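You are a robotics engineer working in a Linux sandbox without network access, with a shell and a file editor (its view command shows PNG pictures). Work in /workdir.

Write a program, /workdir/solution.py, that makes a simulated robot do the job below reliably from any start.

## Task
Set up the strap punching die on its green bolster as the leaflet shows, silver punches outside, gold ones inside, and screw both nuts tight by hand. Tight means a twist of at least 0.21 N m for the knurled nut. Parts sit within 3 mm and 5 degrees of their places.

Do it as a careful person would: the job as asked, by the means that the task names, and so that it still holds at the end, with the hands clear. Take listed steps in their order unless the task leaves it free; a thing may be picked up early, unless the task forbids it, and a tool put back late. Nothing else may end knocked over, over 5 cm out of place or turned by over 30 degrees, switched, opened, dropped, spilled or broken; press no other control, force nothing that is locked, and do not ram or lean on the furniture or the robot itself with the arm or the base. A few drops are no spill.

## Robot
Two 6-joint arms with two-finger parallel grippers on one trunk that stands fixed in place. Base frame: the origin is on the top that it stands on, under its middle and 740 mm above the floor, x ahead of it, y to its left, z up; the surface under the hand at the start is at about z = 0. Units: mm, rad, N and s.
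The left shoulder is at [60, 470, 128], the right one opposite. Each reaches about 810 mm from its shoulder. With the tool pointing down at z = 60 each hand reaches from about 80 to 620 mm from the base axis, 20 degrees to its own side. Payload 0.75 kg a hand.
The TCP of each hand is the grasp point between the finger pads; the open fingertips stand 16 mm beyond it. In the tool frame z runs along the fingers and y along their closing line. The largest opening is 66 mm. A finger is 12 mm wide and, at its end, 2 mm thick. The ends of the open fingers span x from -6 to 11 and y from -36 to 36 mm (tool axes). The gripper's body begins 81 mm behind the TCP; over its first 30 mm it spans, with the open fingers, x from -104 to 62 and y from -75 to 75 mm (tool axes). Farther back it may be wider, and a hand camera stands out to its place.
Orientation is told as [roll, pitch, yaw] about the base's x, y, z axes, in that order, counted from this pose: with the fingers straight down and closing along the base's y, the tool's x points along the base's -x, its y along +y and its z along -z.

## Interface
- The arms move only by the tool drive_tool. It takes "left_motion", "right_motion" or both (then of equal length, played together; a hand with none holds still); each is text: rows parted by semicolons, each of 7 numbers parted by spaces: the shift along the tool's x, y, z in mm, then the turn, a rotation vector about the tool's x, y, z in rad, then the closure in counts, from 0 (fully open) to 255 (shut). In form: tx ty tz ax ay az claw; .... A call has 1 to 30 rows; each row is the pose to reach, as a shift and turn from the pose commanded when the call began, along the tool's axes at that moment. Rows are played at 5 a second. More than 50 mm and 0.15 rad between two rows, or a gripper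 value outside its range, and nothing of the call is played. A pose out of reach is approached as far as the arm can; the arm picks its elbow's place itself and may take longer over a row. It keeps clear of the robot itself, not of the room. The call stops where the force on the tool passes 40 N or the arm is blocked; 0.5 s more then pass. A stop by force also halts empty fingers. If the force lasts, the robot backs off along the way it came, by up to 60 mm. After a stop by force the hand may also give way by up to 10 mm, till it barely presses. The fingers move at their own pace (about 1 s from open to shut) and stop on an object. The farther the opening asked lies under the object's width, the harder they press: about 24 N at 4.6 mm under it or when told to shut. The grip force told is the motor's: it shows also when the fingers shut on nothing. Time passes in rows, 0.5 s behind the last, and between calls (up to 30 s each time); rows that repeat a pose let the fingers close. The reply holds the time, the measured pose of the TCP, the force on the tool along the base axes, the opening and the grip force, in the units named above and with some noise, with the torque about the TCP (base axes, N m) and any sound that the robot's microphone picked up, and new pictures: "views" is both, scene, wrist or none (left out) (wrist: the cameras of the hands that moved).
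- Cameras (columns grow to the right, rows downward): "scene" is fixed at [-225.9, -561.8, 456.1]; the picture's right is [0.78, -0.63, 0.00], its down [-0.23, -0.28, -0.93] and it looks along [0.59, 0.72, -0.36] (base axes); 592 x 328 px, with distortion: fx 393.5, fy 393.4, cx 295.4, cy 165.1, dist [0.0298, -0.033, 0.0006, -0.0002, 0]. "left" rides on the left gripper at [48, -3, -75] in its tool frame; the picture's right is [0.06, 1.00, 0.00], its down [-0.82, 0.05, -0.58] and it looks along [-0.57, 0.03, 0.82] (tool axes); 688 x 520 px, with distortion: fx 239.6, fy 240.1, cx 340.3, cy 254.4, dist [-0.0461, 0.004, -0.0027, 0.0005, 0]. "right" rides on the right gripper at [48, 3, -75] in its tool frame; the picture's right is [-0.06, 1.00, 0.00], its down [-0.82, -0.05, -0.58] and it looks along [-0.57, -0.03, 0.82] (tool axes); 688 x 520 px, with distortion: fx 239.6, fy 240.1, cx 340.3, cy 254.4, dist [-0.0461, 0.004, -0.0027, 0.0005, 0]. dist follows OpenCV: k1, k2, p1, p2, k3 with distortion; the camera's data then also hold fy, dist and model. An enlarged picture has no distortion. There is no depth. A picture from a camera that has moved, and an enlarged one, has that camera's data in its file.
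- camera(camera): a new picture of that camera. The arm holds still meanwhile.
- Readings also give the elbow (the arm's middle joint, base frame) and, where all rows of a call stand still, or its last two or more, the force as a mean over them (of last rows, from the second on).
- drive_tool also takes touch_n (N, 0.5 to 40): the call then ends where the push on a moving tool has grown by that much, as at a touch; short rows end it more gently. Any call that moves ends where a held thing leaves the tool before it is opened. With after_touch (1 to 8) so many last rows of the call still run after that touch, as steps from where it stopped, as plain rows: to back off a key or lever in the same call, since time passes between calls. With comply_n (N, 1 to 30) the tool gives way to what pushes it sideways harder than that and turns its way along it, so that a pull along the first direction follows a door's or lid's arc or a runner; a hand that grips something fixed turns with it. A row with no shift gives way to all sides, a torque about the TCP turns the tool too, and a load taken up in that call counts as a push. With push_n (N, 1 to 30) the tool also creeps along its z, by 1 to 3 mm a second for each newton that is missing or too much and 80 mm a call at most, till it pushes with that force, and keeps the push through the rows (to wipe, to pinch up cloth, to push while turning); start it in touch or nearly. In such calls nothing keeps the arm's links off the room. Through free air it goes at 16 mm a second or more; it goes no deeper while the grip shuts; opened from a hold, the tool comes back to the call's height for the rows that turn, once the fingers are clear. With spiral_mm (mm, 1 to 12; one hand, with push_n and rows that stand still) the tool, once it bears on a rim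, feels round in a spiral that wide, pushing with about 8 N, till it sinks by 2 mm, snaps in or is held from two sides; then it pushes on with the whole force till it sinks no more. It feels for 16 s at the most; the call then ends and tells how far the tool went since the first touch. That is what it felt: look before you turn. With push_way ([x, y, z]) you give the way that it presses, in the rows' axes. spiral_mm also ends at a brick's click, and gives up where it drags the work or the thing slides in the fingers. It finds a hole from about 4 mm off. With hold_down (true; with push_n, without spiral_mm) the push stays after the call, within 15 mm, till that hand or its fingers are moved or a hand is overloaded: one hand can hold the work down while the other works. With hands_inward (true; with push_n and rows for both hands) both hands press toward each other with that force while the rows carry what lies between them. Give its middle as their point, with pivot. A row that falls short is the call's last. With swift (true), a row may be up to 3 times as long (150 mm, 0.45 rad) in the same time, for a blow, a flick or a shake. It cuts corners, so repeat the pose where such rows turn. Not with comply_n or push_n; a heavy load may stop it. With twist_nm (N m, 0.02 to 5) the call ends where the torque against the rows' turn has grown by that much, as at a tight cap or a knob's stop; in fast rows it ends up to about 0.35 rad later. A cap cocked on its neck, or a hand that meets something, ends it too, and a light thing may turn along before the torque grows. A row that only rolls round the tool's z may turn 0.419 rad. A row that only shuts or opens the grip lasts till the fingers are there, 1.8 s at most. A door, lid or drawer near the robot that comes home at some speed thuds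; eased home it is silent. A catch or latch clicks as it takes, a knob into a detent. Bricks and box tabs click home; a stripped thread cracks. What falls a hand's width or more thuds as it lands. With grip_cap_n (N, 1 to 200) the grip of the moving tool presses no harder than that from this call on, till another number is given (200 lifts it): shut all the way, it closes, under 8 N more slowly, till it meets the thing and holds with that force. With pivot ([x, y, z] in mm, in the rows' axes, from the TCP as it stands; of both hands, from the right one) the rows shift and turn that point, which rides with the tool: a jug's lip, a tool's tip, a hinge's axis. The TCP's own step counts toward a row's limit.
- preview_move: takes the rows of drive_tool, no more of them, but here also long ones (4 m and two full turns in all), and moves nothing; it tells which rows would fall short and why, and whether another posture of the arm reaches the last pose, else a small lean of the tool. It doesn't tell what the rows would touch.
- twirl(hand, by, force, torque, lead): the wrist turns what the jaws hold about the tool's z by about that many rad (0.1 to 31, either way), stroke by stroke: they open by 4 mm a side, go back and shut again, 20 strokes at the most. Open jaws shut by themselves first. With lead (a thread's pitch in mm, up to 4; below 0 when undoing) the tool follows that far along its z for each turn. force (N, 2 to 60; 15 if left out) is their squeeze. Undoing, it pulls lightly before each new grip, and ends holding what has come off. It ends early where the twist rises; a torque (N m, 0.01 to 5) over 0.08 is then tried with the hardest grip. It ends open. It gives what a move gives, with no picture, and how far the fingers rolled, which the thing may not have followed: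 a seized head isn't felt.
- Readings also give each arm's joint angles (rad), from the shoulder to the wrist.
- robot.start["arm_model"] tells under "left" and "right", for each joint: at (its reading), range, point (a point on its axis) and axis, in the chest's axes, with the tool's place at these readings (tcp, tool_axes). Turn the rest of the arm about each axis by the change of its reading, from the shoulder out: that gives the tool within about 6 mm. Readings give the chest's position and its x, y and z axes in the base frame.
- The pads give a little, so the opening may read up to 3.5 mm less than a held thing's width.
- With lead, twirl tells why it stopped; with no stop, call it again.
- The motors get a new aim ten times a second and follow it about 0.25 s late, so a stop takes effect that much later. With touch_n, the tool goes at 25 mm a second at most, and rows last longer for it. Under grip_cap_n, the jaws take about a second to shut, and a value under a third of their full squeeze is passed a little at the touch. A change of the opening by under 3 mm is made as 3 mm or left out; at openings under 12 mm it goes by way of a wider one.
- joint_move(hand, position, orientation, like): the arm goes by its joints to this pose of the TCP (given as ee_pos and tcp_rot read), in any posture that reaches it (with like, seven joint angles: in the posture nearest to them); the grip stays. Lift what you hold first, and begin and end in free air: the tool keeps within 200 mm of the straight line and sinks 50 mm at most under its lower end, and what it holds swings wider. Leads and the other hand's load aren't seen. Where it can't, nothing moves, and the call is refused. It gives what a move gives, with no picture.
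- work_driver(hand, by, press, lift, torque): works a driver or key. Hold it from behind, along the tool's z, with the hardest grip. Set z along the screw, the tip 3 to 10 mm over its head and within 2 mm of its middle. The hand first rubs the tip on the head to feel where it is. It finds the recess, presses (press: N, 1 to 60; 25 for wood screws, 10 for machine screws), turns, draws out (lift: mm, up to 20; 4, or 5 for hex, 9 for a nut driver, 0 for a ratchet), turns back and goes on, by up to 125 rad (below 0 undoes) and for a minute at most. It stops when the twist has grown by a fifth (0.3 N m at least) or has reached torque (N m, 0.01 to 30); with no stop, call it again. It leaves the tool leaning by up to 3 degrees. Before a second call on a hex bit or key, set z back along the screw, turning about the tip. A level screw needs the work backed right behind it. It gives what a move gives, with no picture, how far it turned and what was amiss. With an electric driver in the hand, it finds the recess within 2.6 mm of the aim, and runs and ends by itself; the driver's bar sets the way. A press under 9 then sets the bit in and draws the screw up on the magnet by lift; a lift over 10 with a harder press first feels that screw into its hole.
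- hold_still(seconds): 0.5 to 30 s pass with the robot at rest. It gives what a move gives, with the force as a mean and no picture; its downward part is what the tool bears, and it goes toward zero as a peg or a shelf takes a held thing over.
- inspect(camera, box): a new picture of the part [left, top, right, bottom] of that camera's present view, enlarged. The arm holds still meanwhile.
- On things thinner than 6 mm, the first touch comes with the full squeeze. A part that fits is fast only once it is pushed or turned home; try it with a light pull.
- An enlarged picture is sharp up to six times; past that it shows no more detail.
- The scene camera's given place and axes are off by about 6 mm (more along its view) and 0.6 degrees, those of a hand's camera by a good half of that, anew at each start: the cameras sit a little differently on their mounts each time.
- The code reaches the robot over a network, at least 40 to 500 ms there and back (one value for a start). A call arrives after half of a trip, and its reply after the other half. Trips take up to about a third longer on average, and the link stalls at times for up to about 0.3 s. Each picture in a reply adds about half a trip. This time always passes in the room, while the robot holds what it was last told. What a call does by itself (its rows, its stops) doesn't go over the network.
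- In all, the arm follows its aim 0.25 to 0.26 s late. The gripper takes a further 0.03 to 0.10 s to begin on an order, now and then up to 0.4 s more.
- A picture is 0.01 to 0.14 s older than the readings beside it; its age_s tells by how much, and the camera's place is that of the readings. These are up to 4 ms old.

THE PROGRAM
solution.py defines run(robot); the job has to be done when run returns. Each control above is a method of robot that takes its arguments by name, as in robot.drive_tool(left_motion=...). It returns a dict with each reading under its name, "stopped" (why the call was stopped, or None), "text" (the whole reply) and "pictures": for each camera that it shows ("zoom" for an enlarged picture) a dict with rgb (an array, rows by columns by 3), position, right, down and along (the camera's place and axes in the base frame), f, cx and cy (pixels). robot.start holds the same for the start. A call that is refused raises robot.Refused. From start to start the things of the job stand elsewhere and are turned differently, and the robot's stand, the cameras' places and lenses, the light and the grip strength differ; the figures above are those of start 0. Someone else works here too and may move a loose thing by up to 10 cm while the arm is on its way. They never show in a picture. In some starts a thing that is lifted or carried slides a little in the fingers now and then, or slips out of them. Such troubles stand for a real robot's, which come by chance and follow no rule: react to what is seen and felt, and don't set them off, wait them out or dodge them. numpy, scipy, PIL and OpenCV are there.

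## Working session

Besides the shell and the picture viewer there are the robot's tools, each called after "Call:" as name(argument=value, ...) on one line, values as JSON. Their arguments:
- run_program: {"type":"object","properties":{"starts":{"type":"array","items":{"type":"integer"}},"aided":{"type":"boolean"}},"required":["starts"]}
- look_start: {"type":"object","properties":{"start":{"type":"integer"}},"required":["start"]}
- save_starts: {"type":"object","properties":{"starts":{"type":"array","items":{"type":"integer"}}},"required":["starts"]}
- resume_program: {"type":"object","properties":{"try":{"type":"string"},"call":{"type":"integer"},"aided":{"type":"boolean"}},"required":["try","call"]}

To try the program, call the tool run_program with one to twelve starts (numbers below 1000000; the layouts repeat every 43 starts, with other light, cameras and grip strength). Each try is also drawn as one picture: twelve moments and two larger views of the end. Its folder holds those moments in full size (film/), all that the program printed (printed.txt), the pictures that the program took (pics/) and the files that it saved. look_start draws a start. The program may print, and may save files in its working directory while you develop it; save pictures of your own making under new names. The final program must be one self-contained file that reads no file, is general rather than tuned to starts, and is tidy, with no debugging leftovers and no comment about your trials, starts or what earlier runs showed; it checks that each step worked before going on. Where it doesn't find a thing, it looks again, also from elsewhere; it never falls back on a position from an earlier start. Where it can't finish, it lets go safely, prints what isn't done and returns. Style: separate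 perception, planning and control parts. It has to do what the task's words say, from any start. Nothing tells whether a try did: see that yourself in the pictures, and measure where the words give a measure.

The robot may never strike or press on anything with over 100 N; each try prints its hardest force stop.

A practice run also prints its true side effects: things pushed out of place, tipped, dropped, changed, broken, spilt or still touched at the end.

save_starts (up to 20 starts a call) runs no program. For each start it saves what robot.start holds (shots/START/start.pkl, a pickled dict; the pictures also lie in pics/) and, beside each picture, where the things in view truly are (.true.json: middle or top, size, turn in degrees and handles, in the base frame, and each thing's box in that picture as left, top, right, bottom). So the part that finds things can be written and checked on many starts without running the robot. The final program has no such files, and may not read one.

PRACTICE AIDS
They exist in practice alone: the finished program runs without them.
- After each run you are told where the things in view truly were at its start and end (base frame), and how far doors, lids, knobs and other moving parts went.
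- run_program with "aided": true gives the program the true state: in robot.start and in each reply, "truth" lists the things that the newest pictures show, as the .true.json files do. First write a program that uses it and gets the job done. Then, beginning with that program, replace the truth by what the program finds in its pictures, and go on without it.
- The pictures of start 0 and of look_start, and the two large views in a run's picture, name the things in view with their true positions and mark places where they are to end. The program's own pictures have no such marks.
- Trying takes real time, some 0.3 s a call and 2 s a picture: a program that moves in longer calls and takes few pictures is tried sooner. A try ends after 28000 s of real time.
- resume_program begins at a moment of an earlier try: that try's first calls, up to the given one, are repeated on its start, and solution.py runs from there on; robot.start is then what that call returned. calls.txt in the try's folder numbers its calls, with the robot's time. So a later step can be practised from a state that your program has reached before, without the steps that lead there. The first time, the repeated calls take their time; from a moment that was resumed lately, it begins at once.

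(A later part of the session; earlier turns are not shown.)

```bash
cd /workdir; wc -l solution.py; tail -n 8 runs/008_start7/trace.txt; cut -c1-170 runs/008_start2/trace.txt | grep -v " seat "
```

```text
1537 solution.py
4 c50 t128 slot gold=0.9989142 peg=0.87 punch=0.61 at=[ 362.   -289.75    5.  ]
5 c50 t128 slot gold=0.7858426 peg=0.53 punch=0.75 at=[ 357.02 -246.04    5.  ]
6 c50 t128 slot gold=0.0425574 peg=0.55 punch=0.81 at=[ 352.04 -202.32    5.  ]
7 c50 t128 survey 
8 c50 t128 plan kind=cutting pad y=0 cost=0.10 final=True how=('right', np.float64(1.52), np.float64(1.57), np.float64(0.0))
9 c55 t171 pick support=0.89 moved=[-0.04  0.46  0.  ]
10 c58 t179 down miss=[0.73 0.82 6.98]
11 c59 t182 grip opening=0.00 miss=[5.92 0.82 7.17]
1 c49 t121 slot gold=0.001754975 peg=0.46 punch=0.70 at=[ 267.87 -219.      5.  ]
2 c49 t121 slot gold=1.0 peg=0.91 punch=0.54 at=[ 274.09 -175.44    5.  ]
3 c49 t121 slot gold=0.60071087 peg=0.57 punch=0.77 at=[ 280.31 -131.88    5.  ]
4 c49 t121 slot gold=0.9995959 peg=0.89 punch=0.68 at=[ 317.37 -226.06    5.  ]
5 c49 t121 slot gold=0.83404607 peg=0.50 punch=0.86 at=[ 323.59 -182.51    5.  ]
6 c49 t121 slot gold=0.03289781 peg=0.46 punch=0.76 at=[ 329.81 -138.95    5.  ]
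7 c49 t121 survey 
8 c49 t121 plan kind=cutting pad y=0 cost=0.10 final=True how=('left', np.float64(-1.29), np.float64(-1.57), np.float64(0.0))
9 c51 t152 pick support=0.89 moved=[1.04 0.29 0.  ]
10 c54 t159 down miss=[ 0.17  0.85 -1.59]
11 c55 t161 grip opening=38.90 miss=[-0.32  2.25 -2.79]
12 c57 t163 hand support=0.99 change=[ 0.33 -0.1   0.29  0.1  -0.24 -0.1 ]
13 c61 t176 hand support=1.00 change=[-0.32  0.08  0.28  0.03  0.18  0.06]
15 c61 t176 line error=1.42 miss=[ 0.65 -1.23  0.02 -0.33 -0.24  0.03] dq=[-0.71  0.7   1.62  0.68  5.14  1.01]
16 c63 t180 hand support=1.00 change=[ 0.42  0.11  0.13 -0.01 -0.02 -0.04]
18 c63 t180 line error=0.56 miss=[-0.06 -0.49  0.03  0.01 -0.08  0.09] dq=[ 1.49  1.    4.51 -1.36 -2.79  2.4 ]
19 c65 t185 hand support=0.99 change=[-0.15  0.14 -0.23 -0.06  0.05 -0.  ]
21 c65 t185 line error=1.32 miss=[ 1.18  0.19  0.03 -0.02  0.06  0.16] dq=[-2.83 -0.8   3.28  1.5  -1.23  0.21]
22 c67 t189 hand support=1.00 change=[-0.19 -0.1   0.03  0.01 -0.01 -0.02]
24 c67 t189 line error=2.11 miss=[-1.88 -0.16  0.02  0.19  0.02 -0.28] dq=[ 3.56 -2.   -3.13 -0.43 -1.42 -1.49]
25 c69 t194 hand support=1.00 change=[ 0.22 -0.26  0.21  0.03 -0.06  0.04]
27 c69 t194 line error=0.60 miss=[ 0.35  0.46  0.03 -0.07  0.11  0.02] dq=[-1.41  0.03 -1.03  0.09  0.88 -0.25]
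28 c71 t196 dip depth=2.51 force=[-2.2, 2.7, 6.6]
29 c72 t198 home miss=[0.21 0.67 3.49] force=[6.1, -11.0, 2.9]
31 c76 t203 check support=1.00 off=[ 0.78  0.1  -0.39  0.05 -0.06  0.01]
32 c76 t203 plan kind=gauge peg y=-40.00 cost=1.23 final=True how=('right', np.float64(2.09), np.float64(0.0), np.float64(0.0))
33 c81 t220 pick support=0.96 moved=[-0.35  0.81  0.  ]
34 c84 t227 down miss=[-0.1  -0.52  0.15]
35 c85 t229 grip opening=14.50 miss=[-0.28 -0.45 -0.55]
36 c87 t230 hand support=0.88 change=[-0.23 -0.42  0.71 -0.26 -0.75  0.  ]
37 c92 t248 hand support=0.96 change=[0.11 0.1  0.7  0.21 0.13 0.  ]
39 c92 t248 line error=0.76 miss=[ 0.76 -0.01  0.05  0.05 -0.26 -0.06] dq=[-0.65 -4.51  4.67  1.78 -5.61 -1.82]
40 c94 t252 hand support=0.92 change=[ 0.1   0.14  0.14  0.13 -0.16  0.  ]
42 c94 t252 line error=0.72 miss=[-0.18  0.7   0.03  0.16 -0.13 -0.18] dq=[ 1.82  1.52  3.9  -1.72 -3.1  -1.24]
43 c96 t256 hand support=0.88 change=[-0.05  0.07 -0.3   0.01 -0.25 -0.  ]
45 c96 t256 line error=1.28 miss=[ 1.28  0.01  0.02  0.14  0.21 -0.01] dq=[ -0.32  -0.01 -12.35  -0.06   5.27  -0.52]
46 c98 t261 hand support=0.89 change=[-0.13 -0.57  0.38  0.06 -0.09  0.  ]
48 c98 t261 line error=1.45 miss=[-1.45 -0.12  0.05  0.19  0.19 -0.15] dq=[-0.73 -1.03  8.41  1.26 -0.55 -3.47]
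49 c100 t265 hand support=0.92 change=[-0.01  0.49 -0.05 -0.12  0.42 -0.  ]
51 c100 t265 line error=0.46 miss=[ 0.33 -0.32  0.02 -0.55 -0.26  0.28] dq=[ 0.6   4.58  1.16 -2.69 -2.18  5.73]
52 c102 t268 dip depth=3.10 force=[-9.6, -15.3, 1.9]
53 c103 t269 home miss=[ 0.75 -0.65 -0.34] force=[12.2, 20.8, 0.8]
55 c107 t274 check support=1.00 off=[ 0.64  0.42 -1.93  0.05  0.1   0.02]
56 c107 t274 plan kind=gauge peg y=40.00 cost=5.55 final=True how=('left', np.float64(-1.31), np.float64(-2.88), np.float64(0.63))
57 c112 t292 pick support=0.60 moved=[ 0.86 -0.29  0.  ]
58 c115 t300 down miss=[-0.27 -1.11  4.38]
59 c116 t302 grip opening=14.50 miss=[-0.17 -1.21  3.18]
60 c118 t303 hand support=0.72 change=[-1.06  0.02  2.53  0.35  0.06 -0.17]
61 c123 t320 hand support=0.76 change=[ 0.07  0.14 -0.52 -0.18  0.3   0.08]
63 c123 t320 line error=1.74 miss=[-1.38 -1.05  0.02  0.18 -0.05  0.13] dq=[-1.34  5.68 -3.64  2.89 -1.85  1.27]
64 c125 t324 hand support=0.82 change=[-0.06  0.06  0.22 -0.07 -0.48  0.04]
66 c125 t324 line error=1.18 miss=[-0.97 -0.68  0.05 -0.58 -0.12 -0.2 ] dq=[-0.61 -1.22  0.45 -2.88 -4.79 -1.5 ]
67 c127 t329 hand support=0.78 change=[-0.24  0.04  0.15  0.18 -0.08 -0.08]
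69 c127 t329 line error=0.81 miss=[ 0.67  0.46  0.05 -0.19  0.11  0.04] dq=[-0.17  2.03  7.88  1.79 -3.92  2.47]
70 c129 t333 hand support=0.80 change=[ 0.23  0.36  0.33  0.26  0.59 -0.13]
72 c129 t333 line error=0.44 miss=[-0.01  0.44  0.03  0.59  0.4  -0.16] dq=[ 0.12  3.15 -0.91 -0.49  1.22 -3.87]
73 c131 t336 dip depth=1.47 force=[3.0, -1.2, 6.9]
74 c134 t341 hand support=0.91 change=[-0.13 -0.1  -0.32  0.28 -0.44 -0.13]
76 c134 t341 line error=0.08 miss=[ 0.04 -0.07  0.04  0.04  0.46 -0.09] dq=[-0.01 -4.18 -3.47  0.23  3.04 -3.94]
77 c136 t344 dip depth=1.26 force=[-4.6, 4.7, 7.2]
78 c139 t349 hand support=0.78 change=[-0.03 -0.18 -0.18 -0.01  1.23  0.01]
80 c139 t349 line error=1.15 miss=[-0.5   1.03  0.03  1.1   0.96 -0.14] dq=[-0.75  2.89  1.68  0.2  -0.51 -3.89]
81 c141 t354 hand support=0.86 change=[ 0.17  0.44  0.1   0.12 -1.05 -0.07]
83 c141 t354 line error=0.87 miss=[ 0.87  0.06  0.06 -1.07 -0.28  0.09] dq=[ 0.55 -5.58  5.52  0.41 -1.9   3.97]
84 c143 t358 hand support=0.87 change=[ 0.02 -0.24  0.09 -0.07 -0.11  0.04]
86 c143 t358 line error=0.20 miss=[ 0.19 -0.03  0.02  0.05 -0.1  -0.18] dq=[ 0.73  7.25  2.4  -0.81 -1.24 -2.03]
87 c145 t361 dip depth=1.17 force=[-8.0, 6.0, 7.7]
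88 c148 t366 hand support=0.84 change=[ 0.03  0.13  0.1   0.16  0.42 -0.08]
90 c148 t366 line error=1.28 miss=[-0.27 -1.25  0.02  0.39  0.18 -0.06] dq=[  1.44  -0.03 -11.9   -0.34   6.15  -3.29]
91 c150 t370 hand support=0.91 change=[-0.04 -0.38 -0.09  0.15 -0.65 -0.06]
93 c150 t370 line error=0.47 miss=[ 0.12 -0.46  0.05 -0.73 -0.16 -0.01] dq=[-0.14 -1.69  1.28  0.55 -0.51 -0.07]
94 c152 t373 dip depth=1.26 force=[-6.7, 6.1, 7.5]
95 c155 t378 hand support=0.85 change=[ 0.04  0.01 -0.07  0.17  0.81 -0.08]
97 c155 t378 line error=0.92 miss=[-0.89 -0.24  0.03  0.09  0.32 -0.04] dq=[-0.86  1.43 -6.42 -0.38  3.3  -3.79]
98 c157 t383 hand support=0.80 change=[-0.29  0.34 -0.54 -0.27 -0.44  0.12]
100 c157 t383 line error=0.16 miss=[-0.14  0.06  0.03 -0.28 -0.33  0.11] dq=[ 0.15  1.82 -0.74 -1.24  1.14  2.35]
101 c159 t385 dip depth=4.41 force=[-10.1, 8.9, 0.2]
102 c160 t387 home miss=[-1.2  -0.6   2.54] force=[2.4, -3.1, 3.6]
104 c164 t393 check support=1.00 off=[-0.12 -1.28 -0.99  0.27 -0.55  0.1 ]
105 c164 t393 plan kind=spacer bush y=88.00 cost=0.47 final=True how=('left', np.float64(-0.26), np.float64(-1.31), np.float64(0.0))
106 c167 t403 pick support=0.96 moved=[0.72 0.33 0.  ]
107 c171 t414 down miss=[0.44 0.19 0.18]
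108 c172 t416 grip opening=22.90 miss=[-0.37  0.18 -1.11]
109 c174 t418 hand support=0.87 change=[-0.37  0.19 -0.2   0.17 -0.17 -0.  ]
110 c179 t432 hand support=0.93 change=[-0.14 -0.02  0.54 -0.09  0.1   0.  ]
112 c179 t432 line error=0.57 miss=[-0.49 -0.29  0.03  0.21 -0.14  0.17] dq=[ 0.96 -0.62 -2.81 -1.08  1.62  4.24]
113 c181 t435 dip depth=8.15 force=[-3.5, 4.9, -0.1]
114 c182 t439 home miss=[-0.19 -0.09  0.46] force=[1.2, -2.2, 4.1]
116 c186 t445 check support=1.00 off=[-0.06 -0.01 -0.11 -0.51 -0.08  0.02]
117 c186 t445 plan kind=spacer bush y=-88.00 cost=0.48 final=True how=('right', np.float64(1.05), np.float64(1.31), np.float64(0.0))
118 c191 t460 pick support=0.95 moved=[0.95 0.43 0.  ]
119 c195 t472 down miss=[-0.4   0.62 -0.27]
120 c196 t474 grip opening=22.90 miss=[-0.98  0.12 -1.84]
121 c198 t476 hand support=0.92 change=[-0.07 -0.45 -0.68 -0.1  -0.04  0.  ]
122 c202 t488 hand support=0.85 change=[-0.15  0.38  0.26 -0.06 -0.01 -0.  ]
124 c202 t488 line error=2.30 miss=[-1.58 -1.67  0.02  0.12 -0.   -0.  ] dq=[ 0.13  3.05 -6.19  1.1   0.16 -0.02]
125 c204 t492 hand support=0.81 change=[ 0.39 -0.05  0.33 -0.15 -0.07  0.  ]
127 c204 t492 line error=0.62 miss=[ 0.55  0.28  0.05  0.12  0.01 -0.  ] dq=[-0.57 -1.77  4.23  1.75 -2.02 -0.78]
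128 c206 t494 dip depth=4.47 force=[-1.5, -3.1, 2.0]
129 c207 t498 home miss=[0.38 0.79 3.74] force=[1.1, 1.6, 4.3]
131 c211 t504 check support=1.00 off=[ 0.15  1.13  0.34  0.04 -0.03 -0.08]
132 c211 t504 plan kind=guide plate y=0 cost=1.72 final=True how=('left', np.float64(-1.45), np.float64(-1.57), np.float64(0.0))
133 c216 t519 pick support=0.94 moved=[0.16 0.18 0.  ]
134 c219 t526 down miss=[-0.67 -0.22 -0.88]
135 c220 t528 grip opening=39.70 miss=[-0.87  0.08 -1.68]
136 c222 t530 hand support=0.79 change=[-0.97 -0.07 -0.05 -0.05  0.14 -0.02]
137 c226 t543 hand support=0.77 change=[ 0.    0.27 -0.03  0.12 -0.11  0.06]
139 c226 t543 line error=1.66 miss=[-0.6   1.37  0.01 -0.17  0.03 -0.13] dq=[ 0.56  4.15 -7.31 -1.67  2.49 -0.97]
140 c228 t547 hand support=0.75 change=[ 0.28 -0.17  0.33  0.02  0.08 -0.07]
142 c228 t547 line error=0.67 miss=[-0.03  0.52  0.03  0.25  0.04  0.12] dq=[ 0.08 -0.15  1.97 -0.61 -3.22  0.8 ]
143 c230 t550 dip depth=5.15 force=[-0.6, 1.7, 0.6]
144 c231 t554 home miss=[-0.12  0.1   1.81] force=[1.3, -1.7, 3.3]
146 c235 t560 check support=0.95 off=[-0.17  0.15  0.01  0.22 -0.   -0.04]
147 c235 t560 plan kind=gold punch y=-16.00 cost=0.74 final=True how=('right', np.float64(0.79), np.float64(1.05), np.float64(0.21))
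148 c239 t573 pick support=0.83 moved=[-0.49  0.04  0.  ]
149 c242 t580 down miss=[0.38 1.01 1.59]
150 c243 t582 grip opening=12.50 miss=[0.52 0.88 0.99]
151 c245 t584 hand support=0.70 change=[-1.28 -0.16  1.11  0.13 -1.55 -0.02]
152 c249 t596 hand support=0.76 change=[ 0.06 -0.01  0.32  0.43  0.01 -0.05]
154 c249 t596 line error=0.15 miss=[0.15 0.04 0.   0.22 0.02 0.18] dq=[ 0.16 -0.14 -1.15 -3.6   3.67  3.63]
155 c251 t599 dip depth=3.43 force=[-4.8, -7.4, -0.1]
156 c252 t601 home miss=[ 0.68 -0.12  3.8 ] force=[2.0, 2.2, 3.1]
158 c256 t606 check support=0.76 off=[-0.09  0.8  -2.33  0.49 -0.27 -0.01]
159 c256 t606 plan kind=gold punch y=16.00 cost=1.55 final=True how=('right', np.float64(0.79), np.float64(1.57), np.float64(0.21))
160 c258 t610 pick support=0.83 moved=[-0.17 -0.36  0.  ]
161 c262 t621 down miss=[ 0.02 -0.86 -0.95]
162 c263 t623 grip opening=12.50 miss=[-0.18 -0.78 -1.96]
163 c265 t626 hand support=0.80 change=[-1.36 -0.39  0.67  0.57 -1.28 -0.07]
164 c269 t638 hand support=0.76 change=[ 0.4   0.02  2.45  0.09 -0.59 -0.01]
166 c269 t638 line error=2.02 miss=[ 1.04  1.73 -0.03  0.62 -0.58  0.05] dq=[-0.61  2.57 12.21 -1.11 -7.42 -0.34]
167 c271 t642 hand support=0.74 change=[-1.79  0.01  1.73 -0.72  6.13  0.08]
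169 c271 t642 line error=4.09 miss=[-2.8  -2.98  0.02 -4.39  4.06  0.05] dq=[  0.34  -4.4  -11.63   0.08   6.23   1.6 ]
170 c273 t647 hand support=0.62 change=[ 0.52 -0.03 -0.8  -0.27  3.34  0.05]
172 c273 t647 line error=4.11 miss=[-2.9  -2.92 -0.01 -2.6   2.31  0.02] dq=[-0.46  4.03 -4.02  1.15  0.61 -0.21]
173 c275 t651 hand support=0.54 change=[-0.82  0.05  1.31 -0.37 -2.8   0.08]
175 c275 t651 line error=3.64 miss=[ 2.33  2.79 -0.05  2.45 -1.42 -0.2 ] dq=[ 0.56  7.31  1.95  0.89 -1.6  -4.26]
176 c277 t655 hand support=0.64 change=[ 0.29  0.07 -0.39  0.35  1.96 -0.08]
178 c277 t655 line error=2.06 miss=[ 0.23 -2.05 -0.07 -1.68  0.82  0.16] dq=[ 1.8  -3.33  3.78 -1.98  0.62  5.7 ]
179 c279 t658 dip depth=3.61 force=[0.9, 1.4, 3.6]
180 c280 t660 home miss=[-0.57  0.12  3.39] force=[8.2, 16.4, 2.5]
182 c284 t665 check support=0.98 off=[-0.19  1.   -2.23  0.16 -0.17 -0.  ]
183 c284 t665 plan kind=silver punch y=-48.00 cost=0.09 final=True how=('right', np.float64(0.79), np.float64(1.57), np.float64(0.0))
184 c286 t670 pick support=0.65 moved=[-0.33  0.23  0.  ]
185 c289 t677 down miss=[0.5  0.16 0.27]
186 c290 t679 grip opening=12.50 miss=[ 0.71  0.11 -0.93]
187 c292 t681 hand support=0.81 change=[-0.17 -0.41  1.2  -0.33 -0.48 -0.  ]
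188 c296 t693 hand support=0.60 change=[ 2.16  0.33 -3.97 -0.14  7.06  0.  ]
190 c296 t693 line error=9.56 miss=[-5.65 -7.71  0.24 -5.56  4.65 -0.01] dq=[ 1.48 -0.89  4.65 -0.44 -3.58  1.23]
191 c298 t698 hand support=0.81 change=[ 0.11 -0.37 -0.05 -0.19  0.69 -0.01]
193 c298 t698 line error=1.31 miss=[-0.5   1.22  0.04 -0.34  0.76  0.08] dq=[-1.63 13.49  5.07 -2.7  -2.92 -0.26]
194 c300 t702 hand support=0.89 change=[ 0.34  0.22 -0.44  0.11 -0.46  0.  ]
196 c300 t702 line error=0.30 miss=[-0.3  -0.02  0.06  0.4  -0.46  0.04] dq=[  0.44  -3.17 -10.26  -1.31   8.17   1.93]
197 c302 t705 dip depth=-1.46 force=[-6.4, -12.3, 3.6]
198 c305 t710 hand support=0.80 change=[-0.45 -0.17  0.54 -0.49  2.26  0.03]
200 c305 t710 line error=1.17 miss=[-0.86 -0.79  0.07 -1.17  1.23  0.07] dq=[-0.02 -1.59 -6.26 -0.36  6.22  1.29]
201 c307 t715 hand support=0.73 change=[-0.18 -0.   -0.22 -0.14 -0.45  0.01]
203 c307 t715 line error=1.47 miss=[ 0.88  1.18  0.03  0.43 -0.44  0.08] dq=[-0.59  3.81 -4.99 -0.1   8.72  1.22]
204 c309 t719 hand support=0.82 change=[0.27 0.4  0.9  0.1  1.6  0.01]
206 c309 t719 line error=1.67 miss=[-1.02 -1.32  0.09 -1.3   0.99 -0.14] dq=[-0.32 -2.49  4.07  0.47 -5.75 -2.97]
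207 c311 t724 hand support=0.82 change=[-0.61 -0.3   0.75  0.08  1.24 -0.03]
209 c311 t724 line error=1.14 miss=[-0.08 -1.14  0.05 -1.03  0.63 -0.05] dq=[ 1.65 -0.27 -2.22  0.12  0.16  1.15]
210 c313 t728 hand support=0.84 change=[ 0.18  0.37 -0.35  0.47 -0.08 -0.05]
212 c313 t728 line error=0.43 miss=[-0.39  0.19  0.04 -0.29 -0.52 -0.02] dq=[-1.58 -0.99 -3.22  1.55  3.52 -1.09]
213 c315 t730 dip depth=-1.02 force=[-6.4, -13.1, 1.6]
214 c318 t736 hand support=0.80 change=[-0.46  0.16  0.78 -0.28  0.74  0.04]
216 c318 t736 line error=0.91 miss=[-0.13 -0.91  0.05 -0.83  0.19 -0.  ] dq=[ 0.65 -4.41 -1.16  1.92  0.73  0.73]
217 c320 t740 hand support=0.90 change=[-0.34 -0.03  0.36  0.24  1.28 -0.03]
219 c320 t740 line error=1.26 miss=[ 1.26  0.11  0.05 -1.    0.46  0.12] dq=[ 0.79 -0.9   6.94 -2.   -1.41  3.72]
220 c322 t745 hand support=0.70 change=[-0.12  0.03 -0.21 -0.03  5.66  0.  ]
222 c322 t745 line error=5.22 miss=[-3.79 -3.59  0.08 -4.46  3.58 -0.02] dq=[-0.05  2.67 -4.32 -2.16  1.29  0.32]
223 c324 t749 hand support=0.67 change=[-0.56 -0.8   1.89  0.74  1.68 -0.19]
225 c324 t749 line error=0.98 miss=[ 0.53 -0.83  0.01 -1.91  0.26 -0.22] dq=[-1.93 -0.12 -4.3   3.32  1.75 -4.1 ]
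226 c326 t754 hand support=0.70 change=[-0.41 -0.08  0.33  0.34 -0.17 -0.08]
228 c326 t754 line error=1.49 miss=[ 1.49  0.01 -0.03 -0.24 -0.26 -0.02] dq=[ 1.1  -0.92  5.64  0.16 -3.98  1.06]
229 c328 t756 dip depth=1.20 force=[-3.0, -3.9, 3.4]
230 c331 t762 hand support=0.80 change=[ 0.04 -0.07  0.34 -0.09  1.47  0.02]
232 c331 t762 line error=0.56 miss=[ 0.43 -0.36 -0.02 -1.22  0.49  0.04] dq=[-0.2  -5.79  1.42 -0.75  1.07  1.85]
233 c333 t764 dip depth=1.28 force=[-2.6, -5.8, 6.3]
234 c336 t770 hand support=0.76 change=[ 0.16 -0.25  0.15 -0.02  0.42  0.01]
236 c336 t770 line error=0.30 miss=[ 0.3   0.02 -0.01 -1.49  0.87 -0.03] dq=[-0.62 -6.17  6.1  -1.06 -3.36 -1.04]
237 c338 t774 hand support=0.62 change=[-1.65 -0.12  0.32 -0.47  5.51  0.13]
239 c338 t774 line error=5.31 miss=[-3.85 -3.66  0.03 -4.21  3.95  0.02] dq=[ 0.15  1.55 -5.2   1.57 -1.55 -2.83]
240 c340 t779 hand support=0.47 change=[ 1.38  0.89 -0.95 -0.9   2.89  0.28]
242 c340 t779 line error=1.17 miss=[ 1.12  0.36 -0.07 -0.16 -0.02  0.13] dq=[-0.34  1.91  3.13  0.73 -0.14  1.83]
243 c342 t783 hand support=0.61 change=[ 0.78  1.42 -0.23 -0.82  0.06  0.23]
245 c342 t783 line error=1.49 miss=[-0.88  1.2  -0.05  0.52  0.45  0.23] dq=[-0.4  -0.97  2.86  0.16  3.26  1.16]
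246 c344 t788 hand support=0.44 change=[ 0.6  -0.68 -0.53  0.6   2.28 -0.2 ]
248 c344 t788 line error=0.69 miss=[-0.62 -0.3  -0.04 -0.04  0.2   0.24] dq=[ 1.16 -1.02  1.43 -2.45 -5.62  4.94]
249 c346 t790 dip depth=1.13 force=[-2.8, -5.4, 4.0]
```

```bash
cd /workdir; ls; wc -l src/*.py dev/*.py; cat src/a_geometry.py src/b_models.py
```

```text
dev
pics
runs
shots
solution.py
src
start0
   126 src/a_geometry.py
   109 src/b_models.py
   257 src/c_vision.py
   184 src/d_colour.py
   106 src/e_calibration.py
   243 src/f_planning.py
   172 src/g_control.py
   276 src/h_job.py
    21 dev/an1.py
    46 dev/an2.py
    40 dev/an3.py
    21 dev/b1.py
    36 dev/ba1.py
    31 dev/ba2.py
    26 dev/ba3.py
    31 dev/ba4.py
     6 dev/build.py
    60 dev/cal.py
    35 dev/dv.py
    18 dev/e1.py
    44 dev/e2.py
    24 dev/e3.py
    39 dev/explib.py
    12 dev/f1.py
    51 dev/f2.py
    25 dev/f3.py
    48 dev/harness.py
    21 dev/kin.py
    17 dev/lay.py
    12 dev/mont.py
    23 dev/sag.py
    13 dev/st1.py
    15 dev/t1.py
    11 dev/t2.py
     6 dev/t3.py
    14 dev/t4.py
    27 dev/t5.py
    37 dev/top.py
    26 dev/x1.py
  2309 total
"""Sets up the strap punching die with two arms, guided by the hand cameras.

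Sections: geometry, models of the things, perception, planning, control, the job.
Lengths are in mm and angles in rad; a pose is a 4 x 4 matrix.
"""
import copy
import functools
import itertools
from dataclasses import dataclass, field

import cv2
import numpy as np
from numpy.linalg import inv, norm
from scipy.optimize import least_squares
from scipy.spatial.transform import Rotation

# ======================================================================================
# Geometry
# ======================================================================================

EX, EY, EZ = np.eye(3)
TOOL_DOWN = np.diag([-1.0, 1.0, -1.0])
HANDS = ("left", "right")


def pose(rotation=np.eye(3), position=(0, 0, 0)):
    result = np.eye(4)
    result[:3, :3], result[:3, 3] = rotation, position
    return result


def turn(vector):
    return cv2.Rodrigues(np.asarray(vector, float))[0]


def to_pose(six):
    """Pose from a shift and a rotation vector."""
    return pose(turn(six[3:]), six[:3])


def to_six(frame):
    return np.r_[frame[:3, 3], Rotation.from_matrix(frame[:3, :3]).as_rotvec()]


def flat(x, y, yaw=0.0, z=0.0):
    """Pose of a thing that stands level."""
    return pose(turn(EZ * yaw), (x, y, z))


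def shifted(frame, shift):
    return pose(frame[:3, :3], frame[:3, 3] + shift)


def apply(frame, points):
    return np.asarray(points, float) @ frame[:3, :3].T + frame[:3, 3]


def unit(vectors):
    return vectors / (norm(vectors, axis=-1, keepdims=True) + 1e-12)


def wrap(angle, period=2 * np.pi):
    return (angle + period / 2) % period - period / 2


def yaw_of(frame):
    return np.arctan2(frame[1, 0], frame[0, 0])


def tilt_of(frame):
    return np.arccos(np.clip(frame[2, 2], -1, 1))


def tool_rotation(heading, lean=0.0):
    """Fingers down, the camera looking along the heading, the fingertips leaned that way."""
    return turn(EZ * heading) @ turn(-EY * lean) @ TOOL_DOWN


class Kinematics:
    """One arm in its own angles: waist, upper arm's rise, elbow, forearm roll, wrist pitch, wrist roll."""

    FLANGE = np.array([[0.0, 0, 1], [0, 1, 0], [-1, 0, 0]])
    AXES = (EZ, -EY, EY, EX, EY, EX)

    def __init__(self, model, chest):
        points = np.array(model["point"])
        self.shoulder = points[1] + chest
        self.upper = norm(points[3] - points[1])
        self.fore = norm(points[5] - points[3])
        self.hand = norm(np.array(model["tcp"]) - points[5])
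        self.links = (0, self.upper, self.fore, 0, 0, self.hand)
        self.roll_limit = model["range"][6][1]
        self.pitch_limit = model["range"][5][1]

    def chain(self, angles):
        """The tool's pose, and each joint's place and axis."""
        rotation, point, points, axes = np.eye(3), self.shoulder, [], []
        for axis, angle, link in zip(self.AXES, angles, self.links):
            points.append(point)
            axes.append(rotation @ axis)
            rotation = rotation @ turn(axis * angle)
            point = point + link * rotation[:, 0]
        return pose(rotation @ self.FLANGE, point), np.array(points), np.array(axes)

    def forward(self, angles):
        return self.chain(angles)[0]

    def jacobian(self, angles, point):
        """Shift of a point that rides with the tool, and the tool's turn, for each joint."""
        _, points, axes = self.chain(angles)
        return np.vstack([np.cross(axes, point - points).T, axes.T])

    def wrist(self, tool):
        return tool[:3, 3] - self.hand * tool[:3, 2] - self.shoulder

    def inverse(self, tool):
        wrist = self.wrist(tool)
        reach = min(norm(wrist), self.upper + self.fore - 0.01)
        waist = np.arctan2(wrist[1], wrist[0])
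        at_shoulder, at_wrist = (np.arccos(np.clip((a * a + reach * reach - b * b) / (2 * a * reach), -1, 1))
                                 for a, b in ((self.upper, self.fore), (self.fore, self.upper)))
        rise = np.arctan2(wrist[2], norm(wrist[:2])) + at_shoulder
        elbow = at_shoulder + at_wrist
        rest = (turn(EZ * waist) @ turn(EY * (elbow - rise))).T @ tool[:3, :3] @ self.FLANGE.T
        return np.array([waist, rise, elbow, np.arctan2(rest[1, 0], -rest[2, 0]),
                         np.arccos(np.clip(rest[0, 0], -1, 1)), np.arctan2(rest[0, 1], rest[0, 2])])
# ======================================================================================
# Models of the things
# ======================================================================================


@dataclass(frozen=True)
class Prism:
    """An upright solid with a rounded rectangle for its plan: a box, a cylinder or between."""
    half_x: float
    half_y: float
    radius: float
    bottom: float
    top: float
    x: float = 0.0
    y: float = 0.0

    def plan_distance(self, points):
        dx = np.abs(points[..., 0] - self.x) - (self.half_x - self.radius)
        dy = np.abs(points[..., 1] - self.y) - (self.half_y - self.radius)
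        return np.hypot(np.maximum(dx, 0), np.maximum(dy, 0)) + np.minimum(np.maximum(dx, dy), 0) - self.radius

    def contains(self, points, margin=0.0):
        return ((self.plan_distance(points) < margin) & (points[..., 2] > self.bottom - margin)
                & (points[..., 2] < self.top + margin))

    def outline(self, z):
        """Points round the plan at height z, with their outward normals; corners are left out."""
        if self.radius == self.half_x == self.half_y:
            count = int(np.clip(3 * self.radius, 16, 36))
            angles = (np.arange(count) + 0.5) * 2 * np.pi / count
            normals = np.c_[np.cos(angles), np.sin(angles), 0 * angles]
            return normals * self.radius + (self.x, self.y, z), normals
        points, normals = [], []
        for normal, along, depth, length in ((EX, EY, self.half_x, self.half_y), (EY, EX, self.half_y, self.half_x)):
            span = length - self.radius - 2
            steps = np.linspace(-span, span, int(np.clip(span / 1.8, 5, 36)))
            for side in (1, -1):
                points.append(side * depth * normal + steps[:, None] * along)
                normals.append(np.tile(side * normal, (len(steps), 1)))
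        return np.vstack(points) + (self.x, self.y, z), np.vstack(normals)


def box(width, length, bottom, top, x=0.0, y=0.0, corner=0.0):
    return Prism(width / 2, length / 2, corner, bottom, top, x, y)


def rod(diameter, bottom, top, x=0.0, y=0.0):
    return Prism(diameter / 2, diameter / 2, diameter / 2, bottom, top, x, y)


@dataclass(frozen=True)
class Kind:
    """What a thing looks like. Its frame lies in the middle of its underside, y along its length."""
    name: str
    colour: str
    solids: tuple
    holes: tuple = ()
    labels: tuple = ()

    @property
    def body(self):
        return self.solids[0]

    @property
    def is_round(self):
        return self.body.half_x == self.body.half_y

    @property
    def has_shank(self):
        return self.body.bottom > 0


BOLSTER_TOP, POCKET_FLOOR, PILLAR_Y, PILLAR_TOP, STUD_TOP = 22.0, 18.0, 88.0, 98.0, 114.5
PEG_HOLES = ((42.0, 40.0), (42.0, -40.0))
INNER_Y, OUTER_Y = 16.0, 48.0
STAND_HOLES = tuple(itertools.product((-25.0, 25.0), (-44.0, 0.0, 44.0)))
SIDES = (1, -1)

BOLSTER = Kind(
    "bolster", "green",
    (box(110, 250, 0, BOLSTER_TOP, x=5, corner=8),
     *(rod(12, BOLSTER_TOP, PILLAR_TOP, y=side * PILLAR_Y) for side in SIDES),
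     *(rod(8, PILLAR_TOP, STUD_TOP, y=side * PILLAR_Y) for side in SIDES)),
    (box(41.2, 131.2, POCKET_FLOOR, BOLSTER_TOP), *(rod(7.6, 8, BOLSTER_TOP, x, y) for x, y in PEG_HOLES)),
    (box(16.3, 110.3, BOLSTER_TOP, BOLSTER_TOP, x=-37),))
STAND = Kind("punch stand", "wood", (box(84, 132, 0, 44),))
PAD = Kind("cutting pad", "white", (box(40, 130, 0, 12),))
PLATE = Kind(
    "guide plate", "blue", (box(40, 208, 0, 12),),
    (*(rod(7.8, 0, 12, y=side * y) for side in SIDES for y in (INNER_Y, OUTER_Y)),
     *(rod(13.2, 0, 12, y=side * PILLAR_Y) for side in SIDES)))
BAR = Kind("striker bar", "black", (box(30, 208, 0, 10),),
           tuple(rod(13.2, 0, 10, y=side * PILLAR_Y) for side in SIDES))
BUSH = Kind("spacer bush", "gold", (rod(24, 0, 16),), (rod(13.2, 0, 16),))
SPRING = Kind("die spring", "red", (rod(25, 0, 40),), (rod(13.6, 0, 40),))
NUT = Kind("knurled nut", "silver", (rod(30, 0, 15),), (rod(8.8, 0, 15),))
PEG = Kind("gauge peg", "gold", (rod(16, 14, 30), rod(7, 0, 14)))
GOLD_PUNCH = Kind("gold punch", "gold", (rod(14, 39, 57), rod(7, 0, 39)))
SILVER_PUNCH = Kind("silver punch", "silver", (rod(14, 39, 57), rod(7, 0, 39)))


@dataclass(eq=False)
class Thing:
    kind: Kind
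    pose: np.ndarray

    @property
    def position(self):
        return self.pose[:3, 3]
```

```bash
cd /workdir; cat src/c_vision.py
```

```text
# ======================================================================================
# Perception: pictures, and fitting a model's edges to them
# ======================================================================================


class View:
    """A picture of a hand's camera with the readings that go with it."""

    def __init__(self, picture, hand, angles, read_tool, opening):
        self.hand, self.angles, self.opening = hand, angles, opening
        self.rgb = picture["rgb"]
        self.focal = np.array([picture["f"], picture.get("fy", picture["f"])])
        self.centre = np.array([picture["cx"], picture["cy"]])
        self.distortion = np.array(picture.get("dist", np.zeros(5)), float)
        u, _, vt = np.linalg.svd(np.c_[picture["right"], picture["down"], picture["along"]])
        self.told_mount = inv(read_tool) @ pose(u @ vt, picture["position"])
        self.tool, self.mount = read_tool, self.told_mount
        self.tint = np.ones(3)

    def colours(self):
        return Colours(self, self.tint)

    @property
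    def camera(self):
        return self.tool @ self.mount

    def pixels(self, points):
        """Where points given in the camera's frame show."""
        x, y = (points[..., i] / np.maximum(points[..., 2], 1e-3) for i in (0, 1))
        k1, k2, p1, p2, _ = self.distortion
        r2 = np.minimum(x * x + y * y, 5)
        radial = 1 + k1 * r2 + k2 * r2 * r2
        return np.stack([x * radial + 2 * p1 * x * y + p2 * (r2 + 2 * x * x),
                         y * radial + p1 * (r2 + 2 * y * y) + 2 * p2 * x * y], -1) * self.focal + self.centre

    def project(self, points):
        return self.pixels(apply(inv(self.camera), points))

    def covers(self, pixels, margin=3):
        return np.all((pixels >= margin) & (pixels < np.array(self.rgb.shape[1::-1]) - 1 - margin), -1)

    def shows(self, points):
        """Which points of the room are in the picture and not behind a finger."""
        local = apply(inv(self.camera), points)
        return (local[..., 2] > 10) & self.covers(self.pixels(local)) & ~self.behind_fingers(local)

    def behind_fingers(self, local, margin=1.2):
        """Sight lines are cut with the plane of the fingertips and held against the fingers' outline there."""
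        eye = self.mount[:3, 3]
        points = apply(self.mount, local)

        def on_plane(p):
            return eye + (p - eye) * (FINGER_NEAR[2] - eye[2]) / np.maximum(p[..., 2:] - eye[2], 1e-3)

        hits, hidden = on_plane(points), np.zeros(local.shape[:-1], bool)
        for side in SIDES:
            corners = on_plane(finger_outline(side, self.opening))
            inside = np.ones_like(hidden)
            for start, end in zip(corners, corners[1:]):
                inside &= (hits - start) @ np.cross(EZ, unit(end - start)) * side < margin
            hidden |= inside
        return hidden


def sample(image, pixels, smooth=cv2.INTER_LINEAR):
    grid = np.clip(pixels, -9, 9999).reshape(-1, pixels.shape[-2], 2).astype(np.float32)
    values = cv2.remap(image, grid[..., 0], grid[..., 1], smooth, borderMode=cv2.BORDER_REPLICATE)
    return values.reshape(pixels.shape[:-1] + image.shape[2:])


FINGER_NEAR, FINGER_FAR = np.array([8.98, 0, 16.08]), np.array([-1.45, 0, 16.4])


def finger_outline(side, opening):
    """A finger's outline as its camera sees it: up its back, across its end, down its far edge."""
    near, far = FINGER_NEAR + EY * side * opening / 2, FINGER_FAR + EY * side * opening / 2
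    return np.array([near + 40 * np.array([0.18, side * 0.494, -1]), near,
                     far, far + 50 * np.array([-0.367, side * 0.102, -1])])


@dataclass
class Edges:
    """Points on a model's edges. Polarity is 1 where it gets lighter along the normal, -1 darker, 0 unknown."""
    points: np.ndarray
    tangents: np.ndarray
    normals: np.ndarray
    polarity: np.ndarray

    @staticmethod
    def join(pieces):
        return Edges(*(np.concatenate([np.broadcast_to(piece[i], (len(piece[0]),) + shape) for piece in pieces])
                       for i, shape in enumerate(((3,), (3,), (3,), ()))))

    def only(self, keep):
        return Edges(self.points[keep], self.tangents[keep], self.normals[keep], self.polarity[keep])


def finger_edges(opening):
    pieces = []
    for side in SIDES:
        corners = finger_outline(side, opening)
        for start, end, count, normal in zip(corners, corners[1:], (22, 12, 26), (EX, -side * EY, -side * EY)):
            pieces.append((np.linspace(start, end, count + 4)[2:-2], unit(end - start), normal, 1))
    return Edges.join(pieces)


def kind_edges(kind, eye):
    """The rims, holes and flanks of a thing that face an eye given in the thing's frame."""
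    pieces = []

    def rim(prism, z, polarity, facing_only=False):
        points, normals = prism.outline(z)
        keep = np.sum(unit(eye - points) * normals, 1) > 0.12 if facing_only else slice(None)
        pieces.append((points[keep], np.cross(EZ, normals[keep]), normals[keep], polarity))

    for solid in kind.solids:
        others = [other for other in kind.solids if other is not solid]
        if not any(other.contains(np.array([solid.x, solid.y, solid.top + 1])) for other in others):
            rim(solid, solid.top, 0, eye[2] < solid.top)
        if kind not in (BOLSTER, STAND):
            if not any(other.contains(np.array([solid.x, solid.y, solid.bottom - 1])) and other.radius > solid.radius
                       for other in others):
                rim(solid, solid.bottom, 0, eye[2] > solid.bottom)
        toward = eye[:2] - (solid.x, solid.y)
        if solid.radius == solid.half_x and norm(toward) > 2.5 * solid.radius:
            heights = np.linspace(solid.bottom + 2, solid.top - 2, int(np.clip((solid.top - solid.bottom) / 2, 6, 16)))
            for side in SIDES:
                angle = np.arctan2(toward[1], toward[0]) + side * np.arccos(solid.radius / norm(toward))
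                normal = np.array([np.cos(angle), np.sin(angle), 0])
                pieces.append((normal * solid.radius + (solid.x, solid.y, 0) + heights[:, None] * EZ, EZ, normal, 0))
    for hole in kind.holes:
        rim(hole, hole.top, 1)
    for label in kind.labels:
        rim(label, label.top, -1)
    return Edges.join(pieces)


def in_sight(points, eye, things):
    """Which points no solid of the things hides from the eye."""
    steps = np.r_[1.0, np.arange(2.5, 135, 2.0)]
    rays = points[:, None] + unit(eye - points)[:, None] * steps[:, None]
    clear = np.ones(len(points), bool)
    for thing in things:
        local = apply(inv(thing.pose), rays)
        for solid in thing.kind.solids:
            clear &= ~solid.contains(local, -0.15).any(1)
    return clear


@dataclass
class Fit:
    """A fitted pose, what the picture tells of its six numbers, and how many of its edge points it shows."""
    pose: np.ndarray
    information: np.ndarray
    found: int
    sought: int

    @property
    def support(self):
        return self.found / max(self.sought, 12)


class EdgeScan:
    """The picture's contrast along the normals of a model's edges."""

    STEP = 0.5

    def __init__(self, view, in_camera, edges, reach):
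        self.pixels = view.pixels(apply(in_camera, edges.points))

        def moved(change):
            return (view.pixels(apply(in_camera, edges.points + 0.01 * change)) - self.pixels) / 0.01

        along = unit(moved(edges.tangents))
        self.across = np.c_[along[:, 1], -along[:, 0]]
        self.across *= np.where(np.sum(moved(edges.normals) * self.across, 1) < 0, -1, 1)[:, None]
        by_shift = np.stack([np.sum(moved(axis) * self.across, 1) for axis in np.eye(3)], 1)
        self.jacobian = np.c_[by_shift, np.cross(edges.points, by_shift)]
        offsets = np.arange(-np.ceil(reach) - 1.5, np.ceil(reach) + 1.51, self.STEP)
        line = self.pixels[:, None] + self.across[:, None] * offsets[:, None]
        image = view.rgb.astype(np.float32)
        profile = sum(sample(image, line + along[:, None] * k, cv2.INTER_CUBIC) for k in (-1, 0, 1)) / 3
        slope = (profile[:, 4:] - profile[:, :-4] + profile[:, 3:-1] - profile[:, 1:-3]) / 3
        grey = slope.mean(-1)
        self.offsets = offsets[2:-2]
        self.contrast = np.sqrt(grey ** 2 + 3 * np.sum((slope - grey[..., None]) ** 2, -1))
        self.contrast[grey * edges.polarity[:, None] < 0] = 0

    def peaks(self, reach):
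        """For each point the offset of the likeliest edge, and whether there is one."""
        left, middle, right = self.contrast[:, :-2], self.contrast[:, 1:-1], self.contrast[:, 2:]
        is_peak = (middle >= left) & (middle >= right) & (middle > 2.5)
        best = np.argmax(np.sqrt(middle) * is_peak * np.exp(-0.5 * (self.offsets[1:-1] / reach) ** 2), 1)
        a, b, c, found = (values[np.arange(len(best)), best] for values in (left, middle, right, is_peak))
        return self.offsets[best + 1] + self.STEP / 2 * (a - c) / np.minimum(a - 2 * b + c, -1e-6), found

    def likeliest(self, spread):
        """The mix of the spread's columns that puts most edge points on contrast, by narrowing random draws."""
        gains = self.jacobian @ spread
        ridge = self.contrast / (self.contrast + 8)
        ridge = (ridge - 0.7 * cv2.blur(ridge, (13, 1))).astype(np.float32)
        draws = np.random.default_rng(0)
        pool = draws.normal(size=(3000, spread.shape[1])) * 1.3
        width = np.percentile(norm(gains, axis=1), 80)
        for share in (0.3, 0.2, 0.12, 0.07, 0.04):
            evidence = cv2.GaussianBlur(ridge, (0, 1), max(0.6 * share * width / self.STEP, 0.8))
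            columns = np.clip(np.rint((pool @ gains.T - self.offsets[0]) / self.STEP), 0, len(self.offsets) - 1)
            score = evidence[np.arange(len(gains)), columns.astype(int)].mean(1) - 0.002 * np.sum(pool ** 2, 1)
            best = pool[np.argsort(-score)[:30]]
            pool = np.vstack([best, np.repeat(best, 40, 0) + draws.normal(size=(1200, best.shape[1])) * share])
        return best[0]


def fit_edges(view, edges_at, guess, spread):
    """Moves a model from a guessed pose in the room, within a spread (6 x n, its own frame), onto the picture.

    edges_at(pose) gives the edges that show at a pose.
    """
    to_camera, mix, current = inv(view.camera), np.zeros(spread.shape[1]), guess
    fit = Fit(guess, np.zeros((6, 6)), 0, 0)
    edges = edges_at(current)
    if len(edges.points) < 8:
        return fit
    gains = norm(EdgeScan(view, to_camera @ current, edges, 1).jacobian @ spread, axis=1)
    if np.percentile(gains, 80) > 0.7:
        mix = EdgeScan(view, to_camera @ current, edges, min(3 * gains.max(), 70) + 3).likeliest(spread)
    for step, reach in enumerate((3.0, 2.5, 2.0, 1.5, 1.5)):
        current = guess @ to_pose(spread @ mix)
        edges = edges_at(current) if step in (0, 2) else edges
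        if len(edges.points) < 8:
            return fit
        scan = EdgeScan(view, to_camera @ current, edges, reach)
        offsets, found = scan.peaks(reach)
        weights = found / (1 + (offsets / (0.3 * reach)) ** 2) / 0.6 ** 2
        gains = scan.jacobian @ spread
        mix = mix + np.linalg.solve(gains.T * weights @ gains + np.eye(len(mix)), gains.T @ (weights * offsets) - mix)
    hits = found & (np.abs(offsets) < 0.8)
    return Fit(guess @ to_pose(spread @ mix), scan.jacobian.T * weights @ scan.jacobian, hits.sum(), len(hits))


def fit_thing(view, thing, spread, others=()):
    """Fits a thing to a picture; the other things only hide parts of it."""
    eye = view.camera[:3, 3]
    near = [other for other in others if other is not thing and norm(other.position - thing.position) < 260]

    def edges_at(frame):
        edges = kind_edges(thing.kind, apply(inv(frame), eye))
        edges = edges.only(view.shows(apply(frame, edges.points)))
        return edges.only(in_sight(apply(frame, edges.points), eye, [Thing(thing.kind, frame), *near]))

    return fit_edges(view, edges_at, thing.pose, spread)


def spread_of(x=0.0, y=0.0, z=0.0, roll=0.0, pitch=0.0, yaw=0.0):
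    sizes = np.array([x, y, z, roll, pitch, yaw])
    return np.diag(sizes)[:, sizes > 0]
```

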